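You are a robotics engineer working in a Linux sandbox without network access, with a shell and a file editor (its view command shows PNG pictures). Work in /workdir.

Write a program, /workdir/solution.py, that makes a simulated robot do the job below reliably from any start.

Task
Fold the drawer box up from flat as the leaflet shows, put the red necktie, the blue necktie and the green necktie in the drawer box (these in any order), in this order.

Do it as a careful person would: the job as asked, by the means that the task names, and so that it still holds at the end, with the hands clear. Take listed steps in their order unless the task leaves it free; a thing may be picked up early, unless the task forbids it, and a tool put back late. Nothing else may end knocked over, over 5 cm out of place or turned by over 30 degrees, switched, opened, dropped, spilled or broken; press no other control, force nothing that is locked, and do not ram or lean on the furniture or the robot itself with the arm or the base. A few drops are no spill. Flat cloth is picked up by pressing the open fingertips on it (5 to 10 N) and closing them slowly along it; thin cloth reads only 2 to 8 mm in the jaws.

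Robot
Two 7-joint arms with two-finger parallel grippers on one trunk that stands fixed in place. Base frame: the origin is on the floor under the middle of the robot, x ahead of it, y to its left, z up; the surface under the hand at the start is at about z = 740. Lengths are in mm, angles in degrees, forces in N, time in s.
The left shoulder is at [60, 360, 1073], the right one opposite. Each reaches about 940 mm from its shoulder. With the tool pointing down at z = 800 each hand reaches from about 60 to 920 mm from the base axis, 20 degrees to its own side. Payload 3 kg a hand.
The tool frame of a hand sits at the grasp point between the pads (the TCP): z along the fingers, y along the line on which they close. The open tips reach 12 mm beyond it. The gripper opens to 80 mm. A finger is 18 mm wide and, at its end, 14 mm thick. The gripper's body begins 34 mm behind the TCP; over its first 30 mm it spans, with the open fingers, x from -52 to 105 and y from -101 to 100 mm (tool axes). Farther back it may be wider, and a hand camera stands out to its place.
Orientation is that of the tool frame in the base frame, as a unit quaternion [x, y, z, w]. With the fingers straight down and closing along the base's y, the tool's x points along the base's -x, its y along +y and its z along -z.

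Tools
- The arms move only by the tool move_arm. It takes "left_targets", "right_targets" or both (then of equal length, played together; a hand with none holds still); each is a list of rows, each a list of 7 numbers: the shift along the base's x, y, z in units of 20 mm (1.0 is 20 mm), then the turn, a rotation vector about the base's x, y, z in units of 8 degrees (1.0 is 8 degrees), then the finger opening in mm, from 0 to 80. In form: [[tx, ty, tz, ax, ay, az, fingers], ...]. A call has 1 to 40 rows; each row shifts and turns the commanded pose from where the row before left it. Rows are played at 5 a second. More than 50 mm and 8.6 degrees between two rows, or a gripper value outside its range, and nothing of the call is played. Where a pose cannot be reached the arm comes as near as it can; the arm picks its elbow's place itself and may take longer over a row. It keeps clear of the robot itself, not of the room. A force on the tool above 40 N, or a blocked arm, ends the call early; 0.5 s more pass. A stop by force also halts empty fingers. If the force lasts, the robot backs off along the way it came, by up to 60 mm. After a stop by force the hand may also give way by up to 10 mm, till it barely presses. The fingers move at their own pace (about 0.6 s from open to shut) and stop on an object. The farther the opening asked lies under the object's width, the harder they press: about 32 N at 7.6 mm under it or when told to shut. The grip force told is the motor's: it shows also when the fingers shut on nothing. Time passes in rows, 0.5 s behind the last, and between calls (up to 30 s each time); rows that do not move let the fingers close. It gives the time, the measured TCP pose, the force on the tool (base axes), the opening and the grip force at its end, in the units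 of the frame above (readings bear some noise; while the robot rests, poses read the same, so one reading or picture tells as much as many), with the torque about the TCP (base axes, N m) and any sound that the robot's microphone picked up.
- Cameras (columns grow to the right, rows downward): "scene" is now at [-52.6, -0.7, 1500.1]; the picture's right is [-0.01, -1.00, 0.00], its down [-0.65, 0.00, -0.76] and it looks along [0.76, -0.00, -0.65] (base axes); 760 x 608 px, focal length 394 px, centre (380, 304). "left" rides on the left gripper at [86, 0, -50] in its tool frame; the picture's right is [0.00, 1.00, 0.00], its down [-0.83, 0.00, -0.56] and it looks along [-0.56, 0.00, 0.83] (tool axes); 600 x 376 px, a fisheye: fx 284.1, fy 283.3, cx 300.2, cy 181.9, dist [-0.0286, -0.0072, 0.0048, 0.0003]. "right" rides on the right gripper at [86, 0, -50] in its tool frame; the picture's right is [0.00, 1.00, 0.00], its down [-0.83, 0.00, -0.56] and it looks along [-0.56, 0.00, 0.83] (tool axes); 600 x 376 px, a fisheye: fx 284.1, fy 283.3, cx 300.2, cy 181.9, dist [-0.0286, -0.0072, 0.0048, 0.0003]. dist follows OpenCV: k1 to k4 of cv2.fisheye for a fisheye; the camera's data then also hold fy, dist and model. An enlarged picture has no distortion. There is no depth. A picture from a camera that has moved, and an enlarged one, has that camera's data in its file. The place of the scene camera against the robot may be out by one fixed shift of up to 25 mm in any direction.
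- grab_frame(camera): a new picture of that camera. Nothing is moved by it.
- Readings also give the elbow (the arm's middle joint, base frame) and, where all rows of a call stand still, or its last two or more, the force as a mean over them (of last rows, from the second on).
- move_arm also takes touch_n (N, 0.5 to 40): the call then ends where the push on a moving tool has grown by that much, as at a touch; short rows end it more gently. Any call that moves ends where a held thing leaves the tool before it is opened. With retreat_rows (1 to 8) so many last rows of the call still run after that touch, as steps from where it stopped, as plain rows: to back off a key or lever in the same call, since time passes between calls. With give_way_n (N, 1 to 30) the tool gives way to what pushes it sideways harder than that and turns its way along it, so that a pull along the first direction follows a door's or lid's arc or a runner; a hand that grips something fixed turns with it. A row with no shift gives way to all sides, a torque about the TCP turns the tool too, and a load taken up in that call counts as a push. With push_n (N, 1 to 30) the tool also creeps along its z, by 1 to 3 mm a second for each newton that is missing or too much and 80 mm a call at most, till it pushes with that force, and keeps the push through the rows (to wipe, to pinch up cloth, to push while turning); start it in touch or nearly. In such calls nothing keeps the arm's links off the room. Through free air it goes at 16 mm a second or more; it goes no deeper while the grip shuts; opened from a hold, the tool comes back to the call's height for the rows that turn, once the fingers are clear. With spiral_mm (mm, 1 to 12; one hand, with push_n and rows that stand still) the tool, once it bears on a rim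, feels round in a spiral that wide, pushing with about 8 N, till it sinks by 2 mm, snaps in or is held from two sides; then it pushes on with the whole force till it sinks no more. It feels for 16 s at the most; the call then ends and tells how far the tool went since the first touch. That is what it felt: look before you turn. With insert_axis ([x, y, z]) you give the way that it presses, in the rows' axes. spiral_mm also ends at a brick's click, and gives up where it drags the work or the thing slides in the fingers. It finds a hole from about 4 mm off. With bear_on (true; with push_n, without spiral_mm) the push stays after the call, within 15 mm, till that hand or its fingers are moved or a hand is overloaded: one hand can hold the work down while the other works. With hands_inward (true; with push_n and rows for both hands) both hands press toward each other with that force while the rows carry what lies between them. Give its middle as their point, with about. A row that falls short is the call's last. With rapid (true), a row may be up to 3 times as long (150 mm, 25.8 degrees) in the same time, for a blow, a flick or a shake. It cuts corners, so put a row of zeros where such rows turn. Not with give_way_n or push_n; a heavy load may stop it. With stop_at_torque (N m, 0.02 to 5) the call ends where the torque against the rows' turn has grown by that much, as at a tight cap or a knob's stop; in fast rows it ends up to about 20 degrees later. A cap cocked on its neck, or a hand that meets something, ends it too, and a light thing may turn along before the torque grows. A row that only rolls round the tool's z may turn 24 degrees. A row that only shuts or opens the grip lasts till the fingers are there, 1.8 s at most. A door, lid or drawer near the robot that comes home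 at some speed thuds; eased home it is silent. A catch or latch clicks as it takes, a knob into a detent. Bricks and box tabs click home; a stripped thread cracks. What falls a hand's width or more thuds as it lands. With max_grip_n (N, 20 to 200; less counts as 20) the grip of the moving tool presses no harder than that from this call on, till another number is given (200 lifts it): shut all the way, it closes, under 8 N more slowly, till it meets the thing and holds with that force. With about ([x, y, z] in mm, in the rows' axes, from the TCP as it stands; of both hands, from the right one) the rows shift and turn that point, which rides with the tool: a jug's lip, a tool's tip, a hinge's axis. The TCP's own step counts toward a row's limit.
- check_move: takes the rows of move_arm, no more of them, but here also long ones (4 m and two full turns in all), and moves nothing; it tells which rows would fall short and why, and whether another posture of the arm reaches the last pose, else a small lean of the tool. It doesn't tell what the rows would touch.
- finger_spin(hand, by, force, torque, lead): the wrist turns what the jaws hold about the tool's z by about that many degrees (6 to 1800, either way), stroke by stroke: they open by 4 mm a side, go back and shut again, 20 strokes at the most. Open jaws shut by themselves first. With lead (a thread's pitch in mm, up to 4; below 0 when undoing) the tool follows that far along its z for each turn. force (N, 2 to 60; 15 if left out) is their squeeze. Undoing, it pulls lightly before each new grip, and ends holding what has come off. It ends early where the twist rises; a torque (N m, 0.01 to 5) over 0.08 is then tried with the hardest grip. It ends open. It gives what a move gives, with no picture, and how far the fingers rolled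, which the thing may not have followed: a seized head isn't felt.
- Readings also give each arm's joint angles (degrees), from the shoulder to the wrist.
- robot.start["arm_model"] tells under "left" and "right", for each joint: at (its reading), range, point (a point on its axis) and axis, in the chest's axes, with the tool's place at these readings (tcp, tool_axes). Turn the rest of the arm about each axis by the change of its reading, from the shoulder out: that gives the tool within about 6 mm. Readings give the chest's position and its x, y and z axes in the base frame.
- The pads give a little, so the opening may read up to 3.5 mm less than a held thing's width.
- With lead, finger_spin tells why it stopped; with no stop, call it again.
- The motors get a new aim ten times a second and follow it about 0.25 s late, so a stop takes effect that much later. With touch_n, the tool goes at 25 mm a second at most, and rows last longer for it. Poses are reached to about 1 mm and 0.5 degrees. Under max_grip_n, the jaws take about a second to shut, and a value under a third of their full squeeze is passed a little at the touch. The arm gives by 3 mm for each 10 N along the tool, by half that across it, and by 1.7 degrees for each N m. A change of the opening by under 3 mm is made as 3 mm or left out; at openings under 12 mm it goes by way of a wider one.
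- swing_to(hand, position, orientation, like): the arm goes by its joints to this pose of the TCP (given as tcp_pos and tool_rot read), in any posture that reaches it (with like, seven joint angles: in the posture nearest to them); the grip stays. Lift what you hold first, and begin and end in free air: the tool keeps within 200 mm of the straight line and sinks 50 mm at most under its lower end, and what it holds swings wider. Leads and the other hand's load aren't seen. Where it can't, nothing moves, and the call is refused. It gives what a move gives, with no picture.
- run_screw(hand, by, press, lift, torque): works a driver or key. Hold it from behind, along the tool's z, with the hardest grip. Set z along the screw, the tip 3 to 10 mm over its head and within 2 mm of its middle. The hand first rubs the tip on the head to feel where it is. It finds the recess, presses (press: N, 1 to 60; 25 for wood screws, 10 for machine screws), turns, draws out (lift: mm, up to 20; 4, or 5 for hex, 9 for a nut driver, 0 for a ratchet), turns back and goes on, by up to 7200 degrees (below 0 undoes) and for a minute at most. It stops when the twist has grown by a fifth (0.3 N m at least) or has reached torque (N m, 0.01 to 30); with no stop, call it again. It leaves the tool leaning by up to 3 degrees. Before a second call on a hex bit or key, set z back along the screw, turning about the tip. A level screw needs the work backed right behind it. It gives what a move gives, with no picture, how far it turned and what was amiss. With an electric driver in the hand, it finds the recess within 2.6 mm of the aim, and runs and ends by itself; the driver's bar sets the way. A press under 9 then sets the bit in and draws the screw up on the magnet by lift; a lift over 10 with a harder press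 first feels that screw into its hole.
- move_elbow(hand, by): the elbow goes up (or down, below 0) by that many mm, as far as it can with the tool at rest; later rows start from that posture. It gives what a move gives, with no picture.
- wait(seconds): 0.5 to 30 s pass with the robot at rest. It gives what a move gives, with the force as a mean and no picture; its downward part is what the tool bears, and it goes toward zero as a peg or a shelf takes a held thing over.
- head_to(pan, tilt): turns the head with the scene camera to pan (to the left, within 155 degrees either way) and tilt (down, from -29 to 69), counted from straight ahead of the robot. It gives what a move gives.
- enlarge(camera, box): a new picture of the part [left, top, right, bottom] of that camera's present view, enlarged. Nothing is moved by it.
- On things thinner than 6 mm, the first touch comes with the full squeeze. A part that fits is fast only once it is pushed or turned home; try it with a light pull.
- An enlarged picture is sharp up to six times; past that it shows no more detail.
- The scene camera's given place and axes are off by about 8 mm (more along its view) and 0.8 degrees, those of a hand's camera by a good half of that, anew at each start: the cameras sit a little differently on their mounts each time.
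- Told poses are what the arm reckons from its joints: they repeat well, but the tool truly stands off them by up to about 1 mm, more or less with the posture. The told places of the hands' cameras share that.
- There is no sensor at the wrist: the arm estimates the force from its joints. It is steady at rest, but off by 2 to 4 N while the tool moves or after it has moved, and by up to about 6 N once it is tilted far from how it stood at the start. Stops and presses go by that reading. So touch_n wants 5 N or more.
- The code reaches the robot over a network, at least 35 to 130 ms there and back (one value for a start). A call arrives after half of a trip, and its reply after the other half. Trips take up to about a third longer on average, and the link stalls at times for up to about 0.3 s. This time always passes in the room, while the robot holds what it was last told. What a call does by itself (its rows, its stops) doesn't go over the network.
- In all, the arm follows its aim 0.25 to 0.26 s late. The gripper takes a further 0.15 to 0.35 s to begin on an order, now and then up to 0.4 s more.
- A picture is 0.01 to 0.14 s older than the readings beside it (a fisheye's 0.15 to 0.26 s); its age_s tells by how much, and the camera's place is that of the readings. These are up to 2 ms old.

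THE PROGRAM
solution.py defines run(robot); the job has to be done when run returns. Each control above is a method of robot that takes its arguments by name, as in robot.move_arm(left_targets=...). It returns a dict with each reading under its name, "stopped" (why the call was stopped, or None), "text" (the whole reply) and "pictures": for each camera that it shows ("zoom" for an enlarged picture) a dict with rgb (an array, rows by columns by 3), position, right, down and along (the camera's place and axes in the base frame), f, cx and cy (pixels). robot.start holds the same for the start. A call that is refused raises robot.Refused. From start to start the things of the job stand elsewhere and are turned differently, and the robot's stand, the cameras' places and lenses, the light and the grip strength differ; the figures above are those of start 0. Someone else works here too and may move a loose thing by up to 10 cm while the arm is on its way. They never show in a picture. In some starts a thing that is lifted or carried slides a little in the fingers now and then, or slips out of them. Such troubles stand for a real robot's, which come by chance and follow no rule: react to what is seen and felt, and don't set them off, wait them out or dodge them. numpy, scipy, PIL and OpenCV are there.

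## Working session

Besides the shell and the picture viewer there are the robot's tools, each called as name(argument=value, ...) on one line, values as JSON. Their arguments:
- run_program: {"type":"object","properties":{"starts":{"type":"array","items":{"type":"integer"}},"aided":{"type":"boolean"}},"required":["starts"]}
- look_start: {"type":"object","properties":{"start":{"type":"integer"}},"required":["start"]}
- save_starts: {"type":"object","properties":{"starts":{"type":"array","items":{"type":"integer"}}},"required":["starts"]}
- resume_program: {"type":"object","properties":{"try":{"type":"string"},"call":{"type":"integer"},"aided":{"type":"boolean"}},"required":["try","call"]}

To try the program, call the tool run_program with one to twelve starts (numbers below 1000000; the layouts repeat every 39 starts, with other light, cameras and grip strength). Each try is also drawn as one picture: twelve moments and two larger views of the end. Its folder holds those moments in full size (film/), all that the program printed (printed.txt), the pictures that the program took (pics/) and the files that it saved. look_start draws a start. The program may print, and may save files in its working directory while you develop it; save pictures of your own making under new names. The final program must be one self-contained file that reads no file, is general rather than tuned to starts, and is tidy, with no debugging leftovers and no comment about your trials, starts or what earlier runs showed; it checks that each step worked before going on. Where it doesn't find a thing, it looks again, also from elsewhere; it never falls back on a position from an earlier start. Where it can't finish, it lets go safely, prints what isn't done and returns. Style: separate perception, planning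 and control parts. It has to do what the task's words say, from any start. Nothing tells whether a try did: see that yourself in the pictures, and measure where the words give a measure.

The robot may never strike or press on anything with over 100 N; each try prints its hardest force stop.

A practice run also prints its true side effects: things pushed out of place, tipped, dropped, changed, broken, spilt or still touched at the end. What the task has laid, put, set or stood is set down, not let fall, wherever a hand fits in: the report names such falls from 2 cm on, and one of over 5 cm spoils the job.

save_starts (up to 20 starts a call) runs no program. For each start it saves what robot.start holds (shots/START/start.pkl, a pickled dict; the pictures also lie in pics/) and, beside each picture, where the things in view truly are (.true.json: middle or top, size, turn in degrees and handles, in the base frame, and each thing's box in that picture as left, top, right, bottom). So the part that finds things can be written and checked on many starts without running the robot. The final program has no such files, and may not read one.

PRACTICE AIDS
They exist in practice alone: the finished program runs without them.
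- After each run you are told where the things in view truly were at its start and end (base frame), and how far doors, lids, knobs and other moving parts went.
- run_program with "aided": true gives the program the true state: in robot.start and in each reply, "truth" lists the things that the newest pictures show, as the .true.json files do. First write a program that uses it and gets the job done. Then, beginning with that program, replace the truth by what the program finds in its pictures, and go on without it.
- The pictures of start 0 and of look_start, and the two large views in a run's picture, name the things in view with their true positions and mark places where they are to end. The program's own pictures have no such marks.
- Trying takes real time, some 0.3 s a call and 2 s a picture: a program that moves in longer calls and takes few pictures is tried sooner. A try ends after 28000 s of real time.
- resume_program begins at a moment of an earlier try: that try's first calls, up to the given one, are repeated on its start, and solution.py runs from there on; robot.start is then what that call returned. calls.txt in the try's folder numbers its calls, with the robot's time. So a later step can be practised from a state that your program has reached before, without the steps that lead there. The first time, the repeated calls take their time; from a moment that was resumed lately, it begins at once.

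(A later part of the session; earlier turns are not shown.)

run_program(starts=[37,23,12,16], aided=true)

```text
start 37: the program ran to its end; ended at 81 s after 45 calls; force stops 0; side effects: none; picture: runs/047_start37/film.png
truly, at the start (base frame, mm): drawer box middle [597.0, 146.0, 741.0], turned -87.0 degrees; necktie middle [628.0, -219.0, 776.0], turned -173.0 degrees; drawer box inside top [601.0, 146.0, 743.0], turned -87.0 degrees; necktie middle [537.0, -230.0, 776.0], turned -103.0 degrees; necktie middle [446.0, -240.0, 776.0], turned -33.0 degrees; necktie board middle [537.0, -230.0, 744.0], turned 97.0 degrees; drawer box leaflet middle [876.0, 241.0, 873.0], turned -77.0 degrees; drawer box left back ear middle [691.0, 308.0, 741.0], turned to 0.0 degrees (shut 90.0, open 0.0); drawer box back wall middle [700.0, 151.0, 741.0], turned to 0.0 degrees (shut 90.0, open 0.0); drawer box left outer wall middle [589.0, 306.0, 741.0], turned to 0.0 degrees (shut 90.0, open 0.0); drawer box left wall top middle [587.0, 340.0, 741.0], turned to 0.0 degrees (shut 90.0, open 0.0); drawer box right inner wall middle [608.0, -83.0, 741.0], turned to 0.0 degrees (shut 90.0, open 0.0); drawer box right front ear middle [503.0, -16.0, 741.0], turned to 0.0 degrees (shut 90.0, open 0.0); drawer box left inner wall middle [586.0, 375.0, 741.0], turned to 0.0 degrees (shut 90.0, open 0.0); drawer box right wall top middle [606.0, -49.0, 741.0], turned to 0.0 degrees (shut 90.0, open 0.0); drawer box left front ear middle [487.0, 298.0, 741.0], turned to 0.0 degrees (shut 90.0, open 0.0)
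truly, at the end (base frame, mm): drawer box middle [441.0, 145.0, 741.0], turned -90.0 degrees; necktie middle [628.0, -219.0, 776.0], turned -173.0 degrees; drawer box inside top [445.0, 145.0, 743.0], turned -90.0 degrees; necktie middle [537.0, -230.0, 776.0], turned -103.0 degrees; necktie middle [446.0, -240.0, 776.0], turned -33.0 degrees; drawer box left outer wall middle [441.0, 305.0, 742.0], turned to 0.0 degrees (shut 90.0, open 0.0); drawer box back wall middle [544.0, 144.0, 742.0], turned to 0.0 degrees (shut 90.0, open 0.0); drawer box left back ear middle [543.0, 302.0, 742.0], turned to 0.0 degrees (shut 90.0, open 0.0); drawer box left wall top middle [441.0, 340.0, 742.0], turned to 0.0 degrees (shut 90.0, open 0.0); drawer box front wall middle [337.0, 145.0, 742.0], turned to 0.0 degrees (shut 90.0, open 0.0); drawer box left front ear middle [339.0, 302.0, 742.0], turned to 0.0 degrees (shut 90.0, open 0.0); drawer box left inner wall middle [442.0, 374.0, 742.0], turned to 0.0 degrees (shut 90.0, open 0.0); drawer box right outer wall middle [440.0, -15.0, 742.0], turned to 0.0 degrees (shut 90.0, open 0.0); drawer box right back ear middle [542.0, -13.0, 742.0], turned to 0.0 degrees (shut 90.0, open 0.0); drawer box right front ear middle [338.0, -12.0, 742.0], turned to 0.0 degrees (shut 90.0, open 0.0); drawer box right wall top middle [440.0, -50.0, 742.0], turned to 0.0 degrees (shut 90.0, open 0.0)
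truly, parts that move: drawer box left back ear turns from 90 (shut) to 0 (open) degrees: 0 at the start, 0 to 0 on the way, 0 at the end; drawer box back wall turns from 90 (shut) to 0 (open) degrees: 0 at the start, 0 to 0 on the way, 0 at the end; drawer box left outer wall turns from 90 (shut) to 0 (open) degrees: 0 at the start, 0 to 0 on the way, 0 at the end; drawer box left wall top turns from 90 (shut) to 0 (open) degrees: 0 at the start, 0 to 0 on the way, 0 at the end; drawer box right inner wall turns from 90 (shut) to 0 (open) degrees: 0 at the start, 0 to 0 on the way, 0 at the end; drawer box right front ear turns from 90 (shut) to 0 (open) degrees: 0 at the start, 0 to 0 on the way, 0 at the end; drawer box left inner wall turns from 90 (shut) to 0 (open) degrees: 0 at the start, 0 to 0 on the way, 0 at the end; drawer box right wall top turns from 90 (shut) to 0 (open) degrees: 0 at the start, 0 to 0 on the way, 0 at the end
fold a long wall up: the right hand fell short
Stopped: the right hand fell short. Not done: fold the long walls up, fold the four ears in, lock both end walls, put the neckties in the box
END 44 78.1 441,145,741 y0 t0  [[628.0, -219.0, 776.0], [537.0, -230.0, 776.0], [446.0, -240.0, 776.0]]

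start 23: the program ran to its end; ended at 76 s after 35 calls; force stops 0; side effects: none; picture: runs/047_start23/film.png
truly, at the start (base frame, mm): drawer box middle [543.0, 139.0, 741.0], turned -122.0 degrees; necktie middle [553.0, -148.0, 776.0], turned -108.0 degrees; drawer box inside top [546.0, 137.0, 743.0], turned -122.0 degrees; necktie middle [525.0, -235.0, 776.0], turned -38.0 degrees; necktie middle [496.0, -322.0, 776.0], turned 32.0 degrees; drawer box front wall middle [456.0, 194.0, 741.0], turned to 0.0 degrees (shut 90.0, open 0.0); drawer box left outer wall middle [629.0, 274.0, 741.0], turned to 0.0 degrees (shut 90.0, open 0.0); drawer box left front ear middle [541.0, 326.0, 741.0], turned to 0.0 degrees (shut 90.0, open 0.0); drawer box left wall top middle [647.0, 303.0, 741.0], turned to 0.0 degrees (shut 90.0, open 0.0); drawer box back wall middle [630.0, 84.0, 741.0], turned to 0.0 degrees (shut 90.0, open 0.0); necktie board middle [525.0, -235.0, 744.0], turned 162.0 degrees; drawer box left inner wall middle [666.0, 332.0, 741.0], turned to 0.0 degrees (shut 90.0, open 0.0); drawer box left back ear middle [713.0, 217.0, 741.0], turned to 0.0 degrees (shut 90.0, open 0.0); drawer box leaflet middle [856.0, 241.0, 873.0], turned -84.0 degrees; drawer box right outer wall middle [457.0, 4.0, 741.0], turned to 0.0 degrees (shut 90.0, open 0.0); drawer box right front ear middle [373.0, 61.0, 741.0], turned to 0.0 degrees (shut 90.0, open 0.0)
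truly, at the end (base frame, mm): drawer box middle [457.0, 207.0, 741.0], turned -96.0 degrees; necktie middle [553.0, -148.0, 776.0], turned -108.0 degrees; drawer box inside top [461.0, 206.0, 743.0], turned -96.0 degrees; necktie middle [525.0, -235.0, 776.0], turned -38.0 degrees; necktie middle [496.0, -322.0, 776.0], turned 32.0 degrees; drawer box left outer wall middle [472.0, 366.0, 742.0], turned to 0.0 degrees (shut 90.0, open 0.0); drawer box back wall middle [560.0, 197.0, 742.0], turned to 0.0 degrees (shut 90.0, open 0.0); drawer box left back ear middle [573.0, 353.0, 742.0], turned to 0.0 degrees (shut 90.0, open 0.0); drawer box left wall top middle [476.0, 401.0, 742.0], turned to 0.0 degrees (shut 90.0, open 0.0); drawer box front wall middle [354.0, 217.0, 742.0], turned to 0.0 degrees (shut 90.0, open 0.0); drawer box left front ear middle [371.0, 373.0, 742.0], turned to 0.0 degrees (shut 90.0, open 0.0); drawer box left inner wall middle [479.0, 435.0, 742.0], turned to 0.0 degrees (shut 90.0, open 0.0); drawer box right outer wall middle [441.0, 47.0, 742.0], turned to 0.0 degrees (shut 90.0, open 0.0); drawer box right back ear middle [543.0, 40.0, 742.0], turned to 0.0 degrees (shut 90.0, open 0.0); drawer box right front ear middle [340.0, 60.0, 742.0], turned to 0.0 degrees (shut 90.0, open 0.0); drawer box right wall top middle [438.0, 13.0, 742.0], turned to 0.0 degrees (shut 90.0, open 0.0)
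truly, parts that move: drawer box front wall turns from 90 (shut) to 0 (open) degrees: 0 at the start, 0 to 0 on the way, 0 at the end; drawer box left outer wall turns from 90 (shut) to 0 (open) degrees: 0 at the start, 0 to 0 on the way, 0 at the end; drawer box left front ear turns from 90 (shut) to 0 (open) degrees: 0 at the start, 0 to 0 on the way, 0 at the end; drawer box left wall top turns from 90 (shut) to 0 (open) degrees: 0 at the start, 0 to 0 on the way, 0 at the end; drawer box back wall turns from 90 (shut) to 0 (open) degrees: 0 at the start, 0 to 0 on the way, 0 at the end; drawer box left inner wall turns from 90 (shut) to 0 (open) degrees: 0 at the start, 0 to 0 on the way, 0 at the end; drawer box left back ear turns from 90 (shut) to 0 (open) degrees: 0 at the start, 0 to 0 on the way, 0 at the end; drawer box right outer wall turns from 90 (shut) to 0 (open) degrees: 0 at the start, 0 to 0 on the way, 0 at the end
fold a long wall up: the right hand fell short
Stopped: the right hand fell short. Not done: fold the long walls up, fold the four ears in, lock both end walls, put the neckties in the box
END 34 72.8 457,207,741 y-6 t0  [[553.0, -148.0, 776.0], [525.0, -235.0, 776.0], [496.0, -322.0, 776.0]]

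start 12: the program ran to its end; ended at 699 s after 285 calls; force stops 0; side effects: tie board was pushed out of place; picture: runs/047_start12/film.png
truly, at the start (base frame, mm): drawer box middle [726.0, 313.0, 741.0], turned -71.0 degrees; necktie middle [780.0, -190.0, 776.0], turned 130.0 degrees; drawer box inside top [729.0, 314.0, 743.0], turned -71.0 degrees; necktie middle [721.0, -120.0, 776.0], turned -160.0 degrees; necktie middle [663.0, -49.0, 776.0], turned -90.0 degrees; necktie board middle [721.0, -120.0, 744.0], turned 40.0 degrees; drawer box front wall middle [628.0, 279.0, 741.0], turned to 0.0 degrees (shut 90.0, open 0.0); drawer box left front ear middle [578.0, 428.0, 741.0], turned to 0.0 degrees (shut 90.0, open 0.0); drawer box right front ear middle [681.0, 131.0, 741.0], turned to 0.0 degrees (shut 90.0, open 0.0); drawer box left outer wall middle [673.0, 464.0, 741.0], turned to 0.0 degrees (shut 90.0, open 0.0); drawer box left wall top middle [662.0, 497.0, 741.0], turned to 0.0 degrees (shut 90.0, open 0.0); drawer box right inner wall middle [801.0, 96.0, 741.0], turned to 0.0 degrees (shut 90.0, open 0.0); drawer box left inner wall middle [651.0, 529.0, 741.0], turned to 0.0 degrees (shut 90.0, open 0.0); drawer box right wall top middle [789.0, 128.0, 741.0], turned to 0.0 degrees (shut 90.0, open 0.0); drawer box right outer wall middle [778.0, 161.0, 741.0], turned to 0.0 degrees (shut 90.0, open 0.0); small yellow t-shirt middle [956.0, -173.0, 751.0], its own corners (two of the hem, then the upper outer ends) [[928.0, -65.0, 754.0], [1004.0, -65.0, 748.0], [1023.0, -143.0, 749.0], [891.0, -145.0, 751.0]], the middle of its top edge [951.0, -63.0, 750.0], 27% lying open
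truly, at the end (base frame, mm): drawer box middle [594.0, 120.0, 741.0], turned 90.0 degrees; necktie middle [590.0, 44.0, 770.0], turned -171.0 degrees; drawer box inside top [590.0, 120.0, 743.0], turned 90.0 degrees; necktie middle [592.0, 109.0, 770.0], turned -148.0 degrees; necktie middle [591.0, 175.0, 770.0], turned -79.0 degrees
truly, parts that move: drawer box front wall turns from 90 (shut) to 0 (open) degrees: 0 at the start, 0 to 131.3 on the way, 89.5 at the end; drawer box left front ear turns from 90 (shut) to 0 (open) degrees: 0 at the start, 0 to 145.7 on the way, 89.6 at the end; drawer box right front ear turns from 90 (shut) to 0 (open) degrees: 0 at the start, -0.4 to 145.1 on the way, 89.6 at the end; drawer box left outer wall turns from 90 (shut) to 0 (open) degrees: 0 at the start, -1.1 to 90.5 on the way, 89.6 at the end; drawer box left wall top turns from 90 (shut) to 0 (open) degrees: 0 at the start, -0.2 to 99.1 on the way, 90.7 at the end; drawer box right inner wall turns from 90 (shut) to 0 (open) degrees: 0 at the start, 0 to 108.7 on the way, 88.7 at the end; drawer box left inner wall turns from 90 (shut) to 0 (open) degrees: 0 at the start, 0 to 110.4 on the way, 88.6 at the end; drawer box right wall top turns from 90 (shut) to 0 (open) degrees: 0 at the start, -0.2 to 98.4 on the way, 90.6 at the end
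END 284 695.6 594,120,741 y-180 t0 bw90? fw90? lbe90? lfe90? liw89? low90? lwt91? rbe90? rfe90? riw89? row90? rwt91? [[590.0, 44.0, 770.0], [592.0, 109.0, 770.0], [591.0, 175.0, 770.0]]

start 16: the program ran to its end; ended at 142 s after 82 calls; force stops 2, the hardest at 147 N; side effects: none; picture: runs/047_start16/film.png
truly, at the start (base frame, mm): drawer box middle [559.0, 384.0, 741.0], turned -92.0 degrees; necktie middle [582.0, -170.0, 776.0], turned 119.0 degrees; drawer box inside top [563.0, 383.0, 743.0], turned -92.0 degrees; necktie middle [538.0, -90.0, 776.0], turned -171.0 degrees; necktie middle [493.0, -9.0, 776.0], turned -101.0 degrees; necktie board middle [538.0, -90.0, 744.0], turned 29.0 degrees; drawer box front wall middle [456.0, 387.0, 741.0], turned to 0.0 degrees (shut 90.0, open 0.0); drawer box right front ear middle [452.0, 230.0, 741.0], turned to 0.0 degrees (shut 90.0, open 0.0); drawer box right inner wall middle [551.0, 155.0, 741.0], turned to 0.0 degrees (shut 90.0, open 0.0); drawer box left front ear middle [463.0, 544.0, 741.0], turned to 0.0 degrees (shut 90.0, open 0.0); drawer box right outer wall middle [554.0, 224.0, 741.0], turned to 0.0 degrees (shut 90.0, open 0.0); drawer box right wall top middle [553.0, 189.0, 741.0], turned to 0.0 degrees (shut 90.0, open 0.0); drawer box left outer wall middle [565.0, 543.0, 741.0], turned to 0.0 degrees (shut 90.0, open 0.0); drawer box back wall middle [662.0, 380.0, 741.0], turned to 0.0 degrees (shut 90.0, open 0.0); drawer box left wall top middle [566.0, 578.0, 741.0], turned to 0.0 degrees (shut 90.0, open 0.0); drawer box right back ear middle [656.0, 223.0, 741.0], turned to 0.0 degrees (shut 90.0, open 0.0)
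truly, at the end (base frame, mm): drawer box middle [443.0, 381.0, 741.0], turned -90.0 degrees; necktie middle [582.0, -170.0, 776.0], turned 119.0 degrees; drawer box inside top [447.0, 381.0, 743.0], turned -90.0 degrees; necktie middle [538.0, -90.0, 776.0], turned -171.0 degrees; necktie middle [493.0, -9.0, 776.0], turned -101.0 degrees; drawer box left inner wall middle [443.0, 611.0, 742.0], turned to 0.0 degrees (shut 90.0, open 0.0); drawer box left front ear middle [341.0, 538.0, 742.0], turned to 0.0 degrees (shut 90.0, open 0.0); drawer box left wall top middle [443.0, 576.0, 742.0], turned to 0.0 degrees (shut 90.0, open 0.0); drawer box left outer wall middle [443.0, 541.0, 742.0], turned to 0.0 degrees (shut 90.0, open 0.0); drawer box left back ear middle [545.0, 539.0, 742.0], turned to 0.0 degrees (shut 90.0, open 0.0); drawer box front wall middle [340.0, 381.0, 742.0], turned to 0.0 degrees (shut 90.0, open 0.0); drawer box back wall middle [547.0, 382.0, 742.0], turned to 0.0 degrees (shut 90.0, open 0.0)
truly, parts that move: drawer box front wall turns from 90 (shut) to 0 (open) degrees: 0 at the start, 0 to 0 on the way, 0 at the end; drawer box right front ear turns from 90 (shut) to 0 (open) degrees: 0 at the start, 0 to 0 on the way, 0 at the end; drawer box right inner wall turns from 90 (shut) to 0 (open) degrees: 0 at the start, 0 to 0 on the way, 0 at the end; drawer box left front ear turns from 90 (shut) to 0 (open) degrees: 0 at the start, 0 to 0 on the way, 0 at the end; drawer box right outer wall turns from 90 (shut) to 0 (open) degrees: 0 at the start, 0 to 0 on the way, 0 at the end; drawer box right wall top turns from 90 (shut) to 0 (open) degrees: 0 at the start, 0 to 0 on the way, 0 at the end; drawer box left outer wall turns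 from 90 (shut) to 0 (open) degrees: 0 at the start, 0 to 0 on the way, 0 at the end; drawer box back wall turns from 90 (shut) to 0 (open) degrees: 0 at the start, 0 to 0 on the way, 0 at the end
fold a long wall up: the right hand fell short
while letting go: the right hand fell short
fold a long wall up: stopped in row 10 (left hand): the force on the tool passed its limit at 99 N (the readings are from after the stop); the commanded pose is now the measured one
fold a long wall up: the right hand fell short
while letting go: the right hand fell short
fold a long wall up: stopped in row 10 (left hand): the force on the tool passed its limit at 147 N (the readings are from after the stop); the commanded pose is now the measured one
Stopped: could not fold a long wall up. Not done: fold the long walls up, fold the four ears in, lock both end walls, put the neckties in the box
END 81 139.5 443,381,741 y0 t0  [[582.0, -170.0, 776.0], [538.0, -90.0, 776.0], [493.0, -9.0, 776.0]]
```

```bash
cd /workdir; cut -c1-330 runs/047_start37/log.txt; echo; tail -22 runs/047_start23/log.txt | cut -c1-330
```

```text
#1 [3] rest:809<rest:832 r [ 400.  -450.1 1000.9] F[-2.2 -1.3 -0.6] g79.9 q3=-25 oF1 | 597,146,741 y3 t0   
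#2 [4] rest:811<rest:832 r [ 399.8 -449.8 1000.7] F[0.4 0.1 0.5] g79.9 q3=-16 oF1 | 597,146,741 y3 t0   
#3 [8] rest:809<rest:833 l [ 343.7  642.2 1000. ] F[ 0.3 -0.1 -2.8] g79.9 q3=-26 oF2 | 597,146,741 y3 t0   
#4 [8] rest:811<rest:833 l [ 343.8  642.2 1000. ] F[ 0.2 -0.1 -2.8] g79.9 q3=-26 oF2 | 597,146,741 y3 t0   
#5 [10] survey:863 | 597,146,741 y3 t0   
#6 [10] grab:425<survey:865 | 597,146,741 y3 t0   
#7 [10] zoom:435<survey:866 | 597,146,741 y3 t0   
#8 [14] survey:870 l [ 539.2   10.2 1045.4] F[ 0.4  0.  -2.8] g79.9 q3=34 oF2 | 597,146,741 y3 t0   
#9 [14] grab:425<survey:871 | 597,146,741 y3 t0   
#10 [17] survey:870 l [ 473.1  131.9 1045.4] F[ 1.7 -0.7 -1.4] g79.9 q3=28 oF2 | 597,146,741 y3 t0   
#11 [17] grab:425<survey:871 | 597,146,741 y3 t0   
#12 [21] survey:870 l [ 583.4  302.  1045.1] F[-1.3  1.7 -1.4] g79.9 q3=9 oF1 | 597,146,741 y3 t0   
#13 [21] grab:425<survey:871 | 597,146,741 y3 t0   
#14 [24] survey:870 l [ 632.6  140.4 1045.4] F[-1.2  1.3  0.2] g79.9 q3=18 oF1 | 597,146,741 y3 t0   
#15 [24] grab:425<survey:871 | 597,146,741 y3 t0   
#16 [29] rest:809<rest:833 l [343.  642.  999.6] F[ 1.2 -0.4 -1.2] g79.9 q3=-3 oF3 | 597,146,741 y3 t0   
TABLE edge 358.0 597.0,146.0 y2.9  | 597,146,741 y3 t0  {'scene': array([ -5.2, -11.2,  -1.4,   0. ,  -0.5,   0. ]), 'left': array([-4. , -6.4, -5.7,  0.3, -0.3,  0.3]), 'right': array([0., 0., 0., 0., 0., 0.])}
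PLAN edge_spot 442 148 room 286
#17 [34] hover:803<slide_blank:897 l [598.3 133.1 758. ] F[ 0.1  0.1 -0.8] g79.9 q3=21 oF3 | 597,146,741 y3 t0   
#18 [36] slide_blank:898 l [598.9 132.8 755.3] F[-5.   2.5 11.1] g79.9 q3=21 oF3 | 597,146,741 y3 t0   
#19 [41] slide_blank:900 l [450.3 135.7 755.2] F[ 2.2  1.1 10. ] g79.9 q3=18 oF4 | 480,144,741 y0 t0   
#20 [42] shift:777<slide_blank:901 l [447.6 136.7 780.3] F[ 0.8 -0.2 -2. ] g79.9 q3=23 oF4 | 479,144,741 y-1 t0   
#21 [43] rise:798<rest:808<rest:833 l [447.1 136.2 874.5] F[-0.3  1.1 -2.1] g79.9 q3=39 oF3 | 479,144,741 y-1 t0   
#22 [46] rest:809<rest:833 l [342.7 642.4 999.6] F[-3.   0.  -1.6] g79.9 q3=-5 oF3 | 479,144,741 y-1 t0   
#23 [46] zoom:435<locate:460<locate:1230<look:844 | 479,144,741 y-1 t0   
LOOK0 #23 [46] 479.0,144.5 y-0.5  sup1.00 err 0.0,0.5,0.5 | 479,144,741 y-1 t0 
PLAN edge_spot 442 148 room 286
#24 [51] hover:803<slide_blank:889 l [631.2 142.6 756.8] F[-0.6 -2.3 -1.1] g79.9 q3=15 oF2 | 479,144,741 y-1 t0   
#25 [52] slide_blank:890 l [631.1 142.8 753.4] F[-0.6  0.1  1.8] g79.9 q3=15 oF2 | 479,144,741 y-1 t0   
#26 [54] slide_blank:891 l [583.8 144.6 753. ] F[ 1.6 -0.5  2.8] g79.9 q3=13 oF2 | 441,145,742 y0 t0   
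#27 [54] shift:777<slide_blank:892 l [590.8 144.7 782.5] F[ 0.1  1.  -2.4] g79.9 q3=17 oF2 | 441,145,742 y0 t0   
#28 [56] rise:798<rest:808<rest:833 l [591.3 144.8 874.7] F[ 0.3  1.3 -2.4] g79.9 q3=24 oF2 | 441,145,742 y0 t0   
#29 [58] rest:809<rest:833 l [343.4 642.1 999.4] F[-0.1 -1.  -0.7] g79.9 q3=-6 oF3 | 441,145,742 y0 t0   
#30 [58] zoom:435<locate:460<locate:1230<look:844 | 441,145,742 y0 t0   
LOOK1 #30 [58] 479.0,144.9 y-0.2  sup0.14 err 38.0,-0.1,-0.2 | 441,145,742 y0 t0 
#31 [58] grab:425<locate:462<locate:1230<look:844 | 441,145,742 y0 t0   
#32 [58] zoom:435<locate:463<locate:1230<look:844 | 441,145,742 y0 t0   
LOOK2 #32 [58] 440.5,144.9 y-0.2  sup1.00 err -0.5,-0.1,-0.2 | 441,145,742 y0 t0 
#33 [62] hover:803<fold_near_wall:906 l [452.6 214.  759.1] F[-0.6  0.1 -1.8] g79.9 q3=21 oF2 | 441,145,742 y0 t0   
#34 [64] press:788<fold_near_wall:907 l [452.2 213.8 756.4] F[-1.1  2.1  5. ] g79.9 q3=20 oF2 | 441,145,741 y0 t0   
#35 [66] press:789<fold_near_wall:907 l [452.2 213.8 756.1] F[-6.1  4.  19.9] g79.9 q3=20 oF2 | 441,145,741 y0 t0   
#36 [69] fold_near_wall:910 r [ 352.9 -291.6  978.3] F[ 0.5 -1.3  0.2] g40.0 q3=70 oF21 | 441,145,741 y0 t0   row 6 (row 6: joint 2, 4 at its end (1 is at the shoulder); short by 10.0 mm and 3.0 degrees)
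#37 [70] let_go:815<let_go:838 | 441,145,741 y0 t0   
#38 [72] jaws:780<let_go:817<let_go:838 l [452.2 213.8 756.1] F[-5.7  3.5 19.7] g79.9 q3=20 oF1 | 441,145,741 y0 t0   
#39 [73] shift:777<let_go:818<let_go:838 l [456.3 214.2 793.1] F[-0.7  0.6 -1. ] g79.9 q3=25 oF2 | 441,145,741 y0 t0   
#40 [74] rise:798<let_go:819<let_go:838 l [456.3 214.6 867.2] F[-0.3  0.2 -2.6] g79.9 q3=32 oF3 | 441,145,741 y0 t0   
#41 [75] let_go:815<let_go:838 | 441,145,741 y0 t0   
#42 [76] rise:798<rest:808<rest:832 r [ 352.9 -291.7 1127.3] F[ 0.5 -2.5  0.3] g40.0 q3=39 oF3 | 441,145,741 y0 t0   
#43 [77] let_go:815<let_go:838 | 441,145,741 y0 t0   
#44 [78] let_go:815<let_go:838 | 441,145,741 y0 t0   

TABLE edge 358.0 544.0,138.2 y-32.6  | 543,139,741 y-32 t0  {'scene': array([  0.7, -17.9,   6.8,   0.6,   0.3,  -0.5]), 'left': array([  7.2,   2.8, -14.1,  -0.1,   0.6,   0.1]), 'right': array([0., 0., 0., 0., 0., 0.])}
PLAN edge_spot 442 212 room 286
#16 [36] hover:803<slide_blank:897 l [612.9 248.9 757.5] F[ 2.1 -1.3 -0.9] g80.0 q3=15 oF3 | 543,139,741 y-32 t0   
#17 [37] slide_blank:898 l [613.4 248.9 755.3] F[-2.   0.  10.2] g80.0 q3=15 oF3 | 543,139,741 y-32 t0   
#18 [45] slide_blank:900 l [446.4 353.7 755.1] F[ 4.  -3.1 12.6] g80.0 q3=3 oF3 | 457,206,742 y-6 t0   
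#19 [46] shift:777<slide_blank:901 l [444.  354.8 779.6] F[ 2.  -0.8  0.8] g80.0 q3=6 oF3 | 457,207,741 y-6 t0   
#20 [47] rise:798<rest:808<rest:833 l [443.3 354.2 874.1] F[ 3.3 -2.3 -0.2] g80.0 q3=15 oF3 | 457,207,741 y-6 t0   
#21 [50] rest:809<rest:833 l [343.8 643.5 999.4] F[ 1.5 -2.3  0.7] g80.0 q3=-12 oF2 | 457,207,741 y-6 t0   
#22 [50] zoom:435<locate:460<locate:1230<look:844 | 457,207,741 y-6 t0   
LOOK0 #22 [50] 457.6,206.1 y-5.7  sup1.00 err 0.6,-0.9,0.3 | 457,207,741 y-6 t0 
#23 [54] hover:803<fold_near_wall:906 l [476.7 275.9 758. ] F[ 0.9 -1.8 -0.2] g80.0 q3=14 oF2 | 457,207,741 y-6 t0   
#24 [56] press:788<fold_near_wall:907 l [475.9 276.1 756.2] F[ 1.  -1.4  5.5] g80.0 q3=14 oF2 | 457,207,741 y-6 t0   
#25 [57] press:789<fold_near_wall:907 l [475.9 276.1 756. ] F[-3.9 -0.6 19.7] g80.0 q3=14 oF2 | 457,207,741 y-6 t0   
#26 [62] fold_near_wall:910 r [279.2  36.3 920.7] F[ 1.2 -0.8 -0.3] g40.2 q3=99 oF21 | 457,207,741 y-6 t0   row 14 (row 14: the arm would meet the robot's body; short by 9.0 mm and 0.0 degrees)
#27 [63] let_go:815<let_go:838 | 457,207,741 y-6 t0   
#28 [65] jaws:780<let_go:817<let_go:838 l [475.9 276.1 756. ] F[-3.8 -1.1 19.6] g80.0 q3=14 oF1 | 457,207,741 y-6 t0   
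#29 [66] shift:777<let_go:818<let_go:838 l [480.5 275.4 793.7] F[ 0.3 -1.9  0. ] g80.0 q3=17 oF1 | 457,207,741 y-6 t0   
#30 [68] rise:798<let_go:819<let_go:838 l [481.5 275.4 868.3] F[ 1.1 -0.7 -0.4] g80.0 q3=21 oF1 | 457,207,741 y-6 t0   
#31 [69] let_go:815<let_go:838 | 457,207,741 y-6 t0   
#32 [71] rise:798<rest:808<rest:832 r [ 279.5   36.1 1069.4] F[ 1.6 -1.  -1.3] g40.2 q3=76 oF1 | 457,207,741 y-6 t0   
#33 [72] let_go:815<let_go:838 | 457,207,741 y-6 t0   
#34 [73] let_go:815<let_go:838 | 457,207,741 y-6 t0   
```

```bash
cd /workdir && tail -62 runs/047_start16/log.txt | cut -c1-400; grep -n "right\|sweep\|def " dev/job.py | head -60
```

```text
#25 [46] slide_blank:891 l [587.4 378.7 753.6] F[ 4.1 -1.8  3.4] g80.1 q3=1 oF3 | 445,382,742 y0 t0   
#26 [47] shift:777<slide_blank:892 l [593.3 379.2 781.2] F[-0.6 -0.3 -0.6] g80.1 q3=1 oF4 | 444,382,742 y0 t0   
#27 [48] rise:798<rest:808<rest:833 l [593.5 379.1 873.3] F[ 0.2  0.1 -0.2] g80.1 q3=1 oF1 | 444,382,742 y0 t0   
#28 [51] rest:809<rest:833 l [341.5 641.8 998.5] F[-0.8 -0.7  0.9] g80.1 q3=-19 oF0 | 444,382,742 y0 t0   
#29 [51] zoom:435<locate:460<locate:1230<look:844 | 444,382,742 y0 t0   
LOOK1 #29 [51] 442.9,380.3 y0.1  sup0.94 err -1.1,-1.7,0.1 | 444,382,742 y0 t0 
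#30 [54] hover:803<fold_near_wall:906 l [454.2 449.1 758.3] F[-0.7 -0.5  2.3] g80.1 q3=0 oF2 | 444,382,741 y0 t0   
#31 [55] press:788<fold_near_wall:907 l [453.6 449.  756.5] F[-1.4 -1.1  5.1] g80.1 q3=0 oF2 | 444,382,741 y0 t0   
#32 [57] press:789<fold_near_wall:907 l [453.5 449.  756.2] F[-4.8 -1.6 20.5] g80.1 q3=0 oF2 | 444,382,741 y0 t0   
#33 [63] fold_near_wall:910 r [275.9 296.7 767.9] F[0.  2.6 1. ] g0.0 q3=138 oF21 | 444,382,741 y0 t0   row 26 (row 26: the arm would meet the robot's body; short by 38.0 mm and 0.0 degrees)
#34 [64] let_go:815<let_go:838 | 444,382,741 y0 t0   
#35 [66] jaws:780<let_go:817<let_go:838 l [453.6 449.  756.2] F[-4.6 -1.4 20.6] g80.1 q3=0 oF3 | 444,382,741 y0 t0   
#36 [67] shift:777<let_go:818<let_go:838 l [458.6 449.7 794.1] F[-0.6 -0.6  0.4] g80.1 q3=1 oF3 | 444,382,741 y0 t0   
#37 [68] rise:798<let_go:819<let_go:838 l [458.7 449.1 867.7] F[-0.1  0.4  0.4] g80.1 q3=2 oF3 | 444,382,741 y0 t0   
#38 [69] let_go:815<let_go:838 | 444,382,741 y0 t0   
#39 [71] jaws:780<let_go:817<let_go:838 r [276.3 296.7 767.6] F[-0.5  3.   0.8] g14.0 q3=138 oF1 | 444,382,741 y0 t0   
#40 [72] shift:777<let_go:818<let_go:838 r [276.4 296.7 767.6] F[-0.5  3.   0.8] g14.0 q3=138 oF1 | 444,382,741 y0 t0   row 1 (row 1: the arm would meet the robot's body; short by 11.0 mm and 0.0 degrees)
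#41 [73] rise:798<let_go:819<let_go:838 r [276.3 296.6 884.3] F[-0.8  3.5  0.1] g14.0 q3=132 oF1 | 444,382,741 y0 t0   
#42 [77] rest:809<rest:832 r [ 422.1 -429.5 1010. ] F[0.2 0.6 0.3] g80.1 q3=32 oF2 | 444,382,741 y0 t0   
#43 [78] rest:811<rest:832 r [ 422.4 -428.8 1010.1] F[-1.4 -0.7  1.5] g80.1 q3=26 oF1 | 444,382,741 y0 t0   
#44 [80] rest:809<rest:833 l [341.2 641.7 992.9] F[-1.1 -1.   0.4] g80.1 q3=-17 oF3 | 444,382,741 y0 t0   
#45 [80] zoom:435<locate:460<locate:1230<look:844 | 444,382,741 y0 t0   
LOOK2 #45 [80] 442.8,380.2 y0.1 w-2 sup0.94 err -1.2,-1.8,0.1 | 444,382,741 y0 t0 
#46 [83] hover:803<fold_near_wall:906 l [452.9 447.7 756.6] F[-1.6 -1.   3.1] g80.1 q3=-0 oF1 | 444,381,741 y0 t0  stopped in row 10 (left hand): the force on the tool passed its limit at 99 N (the reading 
#47 [84] let_go:815<let_go:838 | 444,381,741 y0 t0   
#48 [86] jaws:780<let_go:817<let_go:838 l [452.9 448.7 756.8] F[-0.6  0.8  1.5] g80.1 q3=-0 oF1 | 444,381,741 y0 t0   
#49 [88] shift:777<let_go:818<let_go:838 l [459.6 448.1 801.4] F[-0.7 -0.2  0.5] g80.1 q3=0 oF2 | 444,381,741 y0 t0   
#50 [89] rise:798<let_go:819<let_go:838 l [459.3 448.4 873.9] F[-0.8  0.3 -0.7] g80.1 q3=1 oF1 | 444,381,741 y0 t0   
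#51 [90] let_go:815<let_go:838 | 444,381,741 y0 t0   
#52 [90] rest:809<rest:832 r [ 400.1 -450.1 1000.3] F[ 0.5 -0.1  1.7] g80.1 q3=23 oF1 | 444,381,741 y0 t0   
#53 [93] rest:809<rest:833 l [343.6 644.1 999.5] F[1.2 0.3 0.4] g80.1 q3=-18 oF3 | 444,381,741 y0 t0   
#54 [93] zoom:435<locate:460<locate:1230<look:844 | 444,381,741 y0 t0   
LOOK3 #54 [93] 442.4,380.1 y0.1 w-2 sup0.94 err -1.6,-0.9,0.1 | 444,381,741 y0 t0 
#55 [96] hover:803<fold_near_wall:906 l [454.5 450.4 758.1] F[0.  0.5 0.6] g80.1 q3=-1 oF3 | 444,381,741 y0 t0   
#56 [97] press:788<fold_near_wall:907 l [454.  450.5 756.5] F[-0.3 -0.1  5.8] g80.1 q3=-1 oF3 | 444,381,741 y0 t0   
#57 [99] press:789<fold_near_wall:907 l [454.  450.5 756.2] F[-4.8 -0.9 20.2] g80.1 q3=-1 oF3 | 444,381,741 y0 t0   
#58 [105] fold_near_wall:910 r [275.4 295.2 758.5] F[-0.7  0.5  1.4] g0.0 q3=138 oF22 | 444,381,741 y0 t0   row 26 (row 26: the arm would meet the robot's body; short by 31.0 mm and 0.0 degrees)
#59 [106] let_go:815<let_go:838 | 444,381,741 y0 t0   
#60 [108] jaws:780<let_go:817<let_go:838 l [454.1 450.5 756.2] F[-5.1 -0.7 20.6] g80.1 q3=-1 oF2 | 444,381,741 y0 t0   
#61 [109] shift:777<let_go:818<let_go:838 l [458.2 450.8 793.5] F[ 0.3 -0.5  0.1] g80.1 q3=-0 oF1 | 444,381,741 y0 t0   
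#62 [110] rise:798<let_go:819<let_go:838 l [458.6 451.2 868.3] F[ 0.5  0.7 -0.2] g80.1 q3=0 oF2 | 444,381,741 y0 t0   
#63 [111] let_go:815<let_go:838 | 444,381,741 y0 t0   
#64 [113] jaws:780<let_go:817<let_go:838 r [276.1 295.1 757.9] F[0.5 0.  2. ] g14.0 q3=138 oF1 | 444,381,741 y0 t0   
#65 [114] shift:777<let_go:818<let_go:838 r [276.1 295.1 757.9] F[0.5 0.1 2. ] g14.0 q3=138 oF1 | 444,381,741 y0 t0   row 1 (row 1: the arm would meet the robot's body; short by 11.0 mm and 0.0 degrees)
#66 [115] rise:798<let_go:819<let_go:838 r [276.3 295.4 875.4] F[-1.2  2.7 -0.2] g14.0 q3=132 oF0 | 444,381,741 y0 t0   
#67 [120] rest:809<rest:832 r [ 425.3 -429.8 1000.3] F[-2.1  1.3  0.9] g80.1 q3=35 oF2 | 444,381,741 y0 t0   
#68 [121] rest:811<rest:832 r [ 425.3 -429.8 1000. ] F[-1.1  1.8  2. ] g80.1 q3=29 oF2 | 444,381,741 y0 t0   
#69 [123] rest:809<rest:833 l [341.8 643.2 992.9] F[ 0.5 -1.   0.3] g80.1 q3=-18 oF1 | 444,381,741 y0 t0   
#70 [123] zoom:435<locate:460<locate:1230<look:844 | 444,381,741 y0 t0   
LOOK4 #70 [123] 442.5,380.1 y0.1 w-2 sup0.94 err -1.5,-0.9,0.1 | 444,381,741 y0 t0 
#71 [127] hover:803<fold_near_wall:906 l [453.4 447.9 756.7] F[ 0.4 -0.2  1.4] g80.1 q3=-1 oF2 | 443,381,741 y0 t0  stopped in row 10 (left hand): the force on the tool passed its limit at 147 N (the readin 
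#72 [128] let_go:815<let_go:838 | 443,381,741 y0 t0   
#73 [129] jaws:780<let_go:817<let_go:838 l [453.4 448.4 756.7] F[0.5 0.1 2.1] g80.1 q3=-1 oF2 | 443,381,741 y0 t0   
#74 [130] shift:777<let_go:818<let_go:838 l [459.9 448.4 800.5] F[-0.1  0.2 -0.7] g80.1 q3=-0 oF2 | 443,381,741 y0 t0   
#75 [132] rise:798<let_go:819<let_go:838 l [460.  448.2 874.6] F[-0.1 -0.2  0.5] g80.1 q3=-0 oF1 | 443,381,741 y0 t0   
#76 [133] let_go:815<let_go:838 | 443,381,741 y0 t0   
#77 [134] rest:809<rest:832 r [ 400.  -450.6 1000. ] F[0.3 1.4 0.6] g80.1 q3=25 oF1 | 443,381,741 y0 t0   
#78 [137] rest:809<rest:833 l [344.4 642.7 999.7] F[-0.3 -0.4  0.6] g80.1 q3=-19 oF1 | 443,381,741 y0 t0   
#79 [137] zoom:435<locate:460<locate:1230<look:844 | 443,381,741 y0 t0   
LOOK5 #79 [137] 442.0,379.9 y0.1 w-2 sup0.94 err -1.0,-1.1,0.1 | 443,381,741 y0 t0 
#80 [138] let_go:815<let_go:838 | 443,381,741 y0 t0   
#81 [140] let_go:815<let_go:838 | 443,381,741 y0 t0   
3:    def __init__(s,robot,edge,yc):
5:        s.L=Hand(robot,'left',s.eye.log); s.R=Hand(robot,'right',s.eye.log)
6:    def up(s,h,z=TABLE+130):
9:    def over(s,h,pose,z=TABLE+130,near=12):
12:    def drag(s,goal):
20:    def wall(s):
25:        def at(th,r=52): return base.with_point([9,0,12],b.at(80,-HV-r*cos(th)-1.5*sin(th),1.5+r*sin(th)-1.5*cos(th)))
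36:    def carry(s,goal,turn=0,lean=5):
38:        def grip(f,yaw): return Pose(f.at(0,-HV-52*sin(lean),1.5+52*cos(lean)+4),yaw-90,-f.v*lean,0)
47:    def hold_flap(s,b):
51:    def ear(s,b,side,w=78,far=152,hold=8):
56:        def at(phi,gap,t=43,r=48): return Pose(root+d*t+r*(-b.u*cos(phi)+n*sin(phi)),b.yaw-side*90+side*phi,lean,gap)
65:    def hold_floor(s,b,u=10):
70:    def wall_grip(s,b,u,w=80,t=54):
73:    def raise_end(s,b,vp=-25,w=80):
79:        def at(q,z,lean): return Pose(b.c,b.yaw+90,-b.u*lean,10).with_point([9,0,12],b.at(-END_U-q,vp,z))
87:    def hold_ears(s,b):
89:        def at(z,gap): return Pose(b.at(EAR_U+1,0,z+12),b.yaw+90,gap=gap)
94:    def hold_end(s,b):
97:    def roll_end(s,b,G=60,q1=3.5):
99:        def at(tool_y,q,z,lean,gap=G): return Pose(b.c,b.yaw,-b.u*lean,gap).with_point([0,tool_y,12],b.at(-END_U-q,0,z))
107:        def pinch(lean):
125:    def tie(s,p,b,u):
128:        s.over(R,g,z=TABLE+200,near=60); s.robot.grab_frame(camera='right'); R.go(g,step=15,tag='down'); R.jaws(0,6,max_grip_n=200)
129:        R.shift(Z*75,tag='lift'); s.robot.grab_frame(camera='right')
130:        R.go(Pose(b.at(u,0,9+44+75),b.yaw+90,gap=0),tag='carry'); s.robot.grab_frame(camera='right')
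133:        R.jaws(68); s.up(R,TABLE+200); s.robot.grab_frame(camera='right')
```

```bash
cd /workdir && sed -n 1,46p dev/job.py; cat dev/kin.py; ls dev runs | head -120
```

```text
HV=71.5; WALL=63.3; EAR_U=125.; END_U=128.2
class Job:
    def __init__(s,robot,edge,yc):
        s.robot=robot; s.eye=Truth(robot); s.edge=edge; s.yc=yc
        s.L=Hand(robot,'left',s.eye.log); s.R=Hand(robot,'right',s.eye.log)
    def up(s,h,z=TABLE+130):
        if h.aim.p[2]<z: h.shift(Z*(z-h.aim.p[2]),tag='up')
        h.raise_elbow()
    def over(s,h,pose,z=TABLE+130,near=12):
        s.up(h,z)
        h.go(pose.but(p=[*pose.p[:2],z]),pose.moved(Z*near),tag='over')
    def drag(s,goal):
        L=s.L
        for k in range(4):
            b=s.eye.box()
            if np.linalg.norm(b.c-goal.c)<12 and abs(b.yaw-goal.yaw)<5: break
            s.over(L,Pose(b.at(0,0,15),b.yaw,gap=80),z=TABLE+60,near=3); L.press(11)
            z=L.aim.p[2]
            L.go(Pose([*goal.c[:2],z],goal.yaw,gap=80),step=6,push_n=11,tag='drag'); L.lift_off()
    def wall(s):
        L,R=s.L,s.R; b=s.eye.box()
        hold=Pose(b.c,b.yaw,b.v*8,80).with_point([0,0,12],b.at(-70,10,4.3))
        s.over(L,hold,near=3); L.press(20,bear_on=True)
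        base=Pose(b.c,b.yaw+180,-b.v*45,40)
        def at(th,r=52): return base.with_point([9,0,12],b.at(80,-HV-r*cos(th)-1.5*sin(th),1.5+r*sin(th)-1.5*cos(th)))
        p=at(0)
        s.up(R,TABLE+200)
        R.go(p.moved(b.u*100-b.v*20+Z*200),p.moved(-b.v*22+Z*60),p.moved(-b.v*22-Z*16),tag='front')
        R.go(p.moved(-Z*16),step=10,tag='under')
        R.go(*[at(a) for a in range(0,46,5)],step=8,tag='raise')
        R.go(*[at(a) for a in range(50,138,4)],at(138),step=8,tag='fold')
        s.robot.wait(seconds=9)
        R.go(*[at(a) for a in range(130,60,-8)],step=8,tag='back')
        R.go(R.aim.moved(-b.v*15+Z*60),R.aim.moved(b.u*200+Z*150),tag='away')
        L.lift_off()
    def carry(s,goal,turn=0,lean=5):
        L=s.L; b=s.eye.box()
        def grip(f,yaw): return Pose(f.at(0,-HV-52*sin(lean),1.5+52*cos(lean)+4),yaw-90,-f.v*lean,0)
        g=grip(b,b.yaw)
        s.over(L,g.but(gap=40),near=0); L.jaws(0,6,max_grip_n=25)
        y1=goal.yaw+turn
        n=int(max(abs(y1-b.yaw)/6,np.linalg.norm(goal.c-b.c)/15))+1
        way=[]
        for k in range(1,n+1):
            f=Frame(*(b.c+(goal.c-b.c)*k/n)[:2],b.yaw+(y1-b.yaw)*k/n); way.append(grip(f,f.yaw))
        L.go(*way,tag='carry'); L.jaws(40); s.up(L)
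import pickle,numpy as np,json,glob
from scipy.spatial.transform import Rotation as Rot
from scipy.optimize import least_squares
exec(open('/workdir/dev/ctl.py').read().split('class Hand')[0])
M=pickle.load(open('/workdir/shots/37/start.pkl','rb'))['arm_model']
def fk(h,q):
    m=M[h]; R=np.eye(3); t=np.zeros(3); pts=[]
    for i in range(7):
        p=np.array(m['point'][i]); a=np.array(m['axis'][i]); a=a/np.linalg.norm(a)
        pts.append(R@p+t)
        r=Rot.from_rotvec(a*np.radians(q[i]-m['at'][i])).as_matrix()
        t=t+R@(p-r@p); R=R@r
    return R@np.array(m['tcp'])+t+[0,0,1073],R@np.array(m['tool_axes']).T,np.array(pts)+[0,0,1073]
def ik(h,pose,q0=None):
    m=M[h]; lo,hi=np.array(m['range']).T; side=1 if h=='left' else -1
    az=np.degrees(np.arctan2(pose.p[1]-360*side,pose.p[0]-60))
    if q0 is None: q0=np.clip([-az*side,30,0,100,0,50,(pose.yaw-az)*side],lo+1,hi-1)
    Rt=pose.R.as_matrix()
    def f(q):
        p,R,_=fk(h,q); return np.r_[p-pose.p,Rot.from_matrix(R@Rt.T).as_rotvec()*300,(q-q0)*0.002]
    r=least_squares(f,q0,bounds=(lo,hi)); return r.x,np.linalg.norm(r.fun[:6])
def layouts():
    out=[]
    for s in range(39):
        T={}
        for f in sorted(glob.glob(f'/workdir/shots/{s}/pics/*.true.json')):
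            for t in json.load(open(f))['things']: T[t['name']]=t
        b=T['drawer box']; out.append((Frame(*b['centre'][:2],b['yaw']%180-90),T))
    return out
if __name__=='__main__':
    for d in (240,260,280,300,780,800,810,820,830,840):
        q,e=ik('right',Pose([60+d*cos(40),-360+d*sin(40),752],90)); print(d,q,round(e,1))
    for s,(b,T) in enumerate(layouts()):
        r=b.at(205,-82)[:2]-[60,-360]; l=b.at(-205,82)[:2]-[60,360]; l2=b.at(205,82)[:2]-[60,360]
        print(s,round(b.yaw),'R rf',round(np.hypot(*r)),'L lb',round(np.hypot(*l)),'L rb',round(np.hypot(*l2)),end=' | ' if s%2==0 else '\n')
dev:
cal.py
col.py
collect.py
ctl.py
ctl_v1.py
e1.py
e2.py
e3.py
e4.py
e5.py
e6.py
e7.py
harness.py
job.py
job_v1.py
kin.py
lib.py
m.py
mont.py
shape.py
sheet.py
t2.py
t3.py
tab.py
top.py
wood.py

runs:
003_start0
004_start0
005_start37
006_start37
007_start37
008_start37
009_start37
010_start37
011_start37
012_start37
013_start37
014_start37
015_start37
016_start37
017_start37
018_start37
019_start37
020_start37
021_start37
022_start37
023_start37
024_start37
025_start37
026_start37
027_start37
028_start37
029_start37
030_start37
031_start37
032_start37
033_start37
034_start37
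035_start37
036_start37
037_start37
038_start37
039_start37
040_start37
041_start37
042_start37
043_start37
044_start37
045_start37
046_start12
046_start23
046_start29
046_start38
047_start12
047_start16
047_start23
047_start37
```

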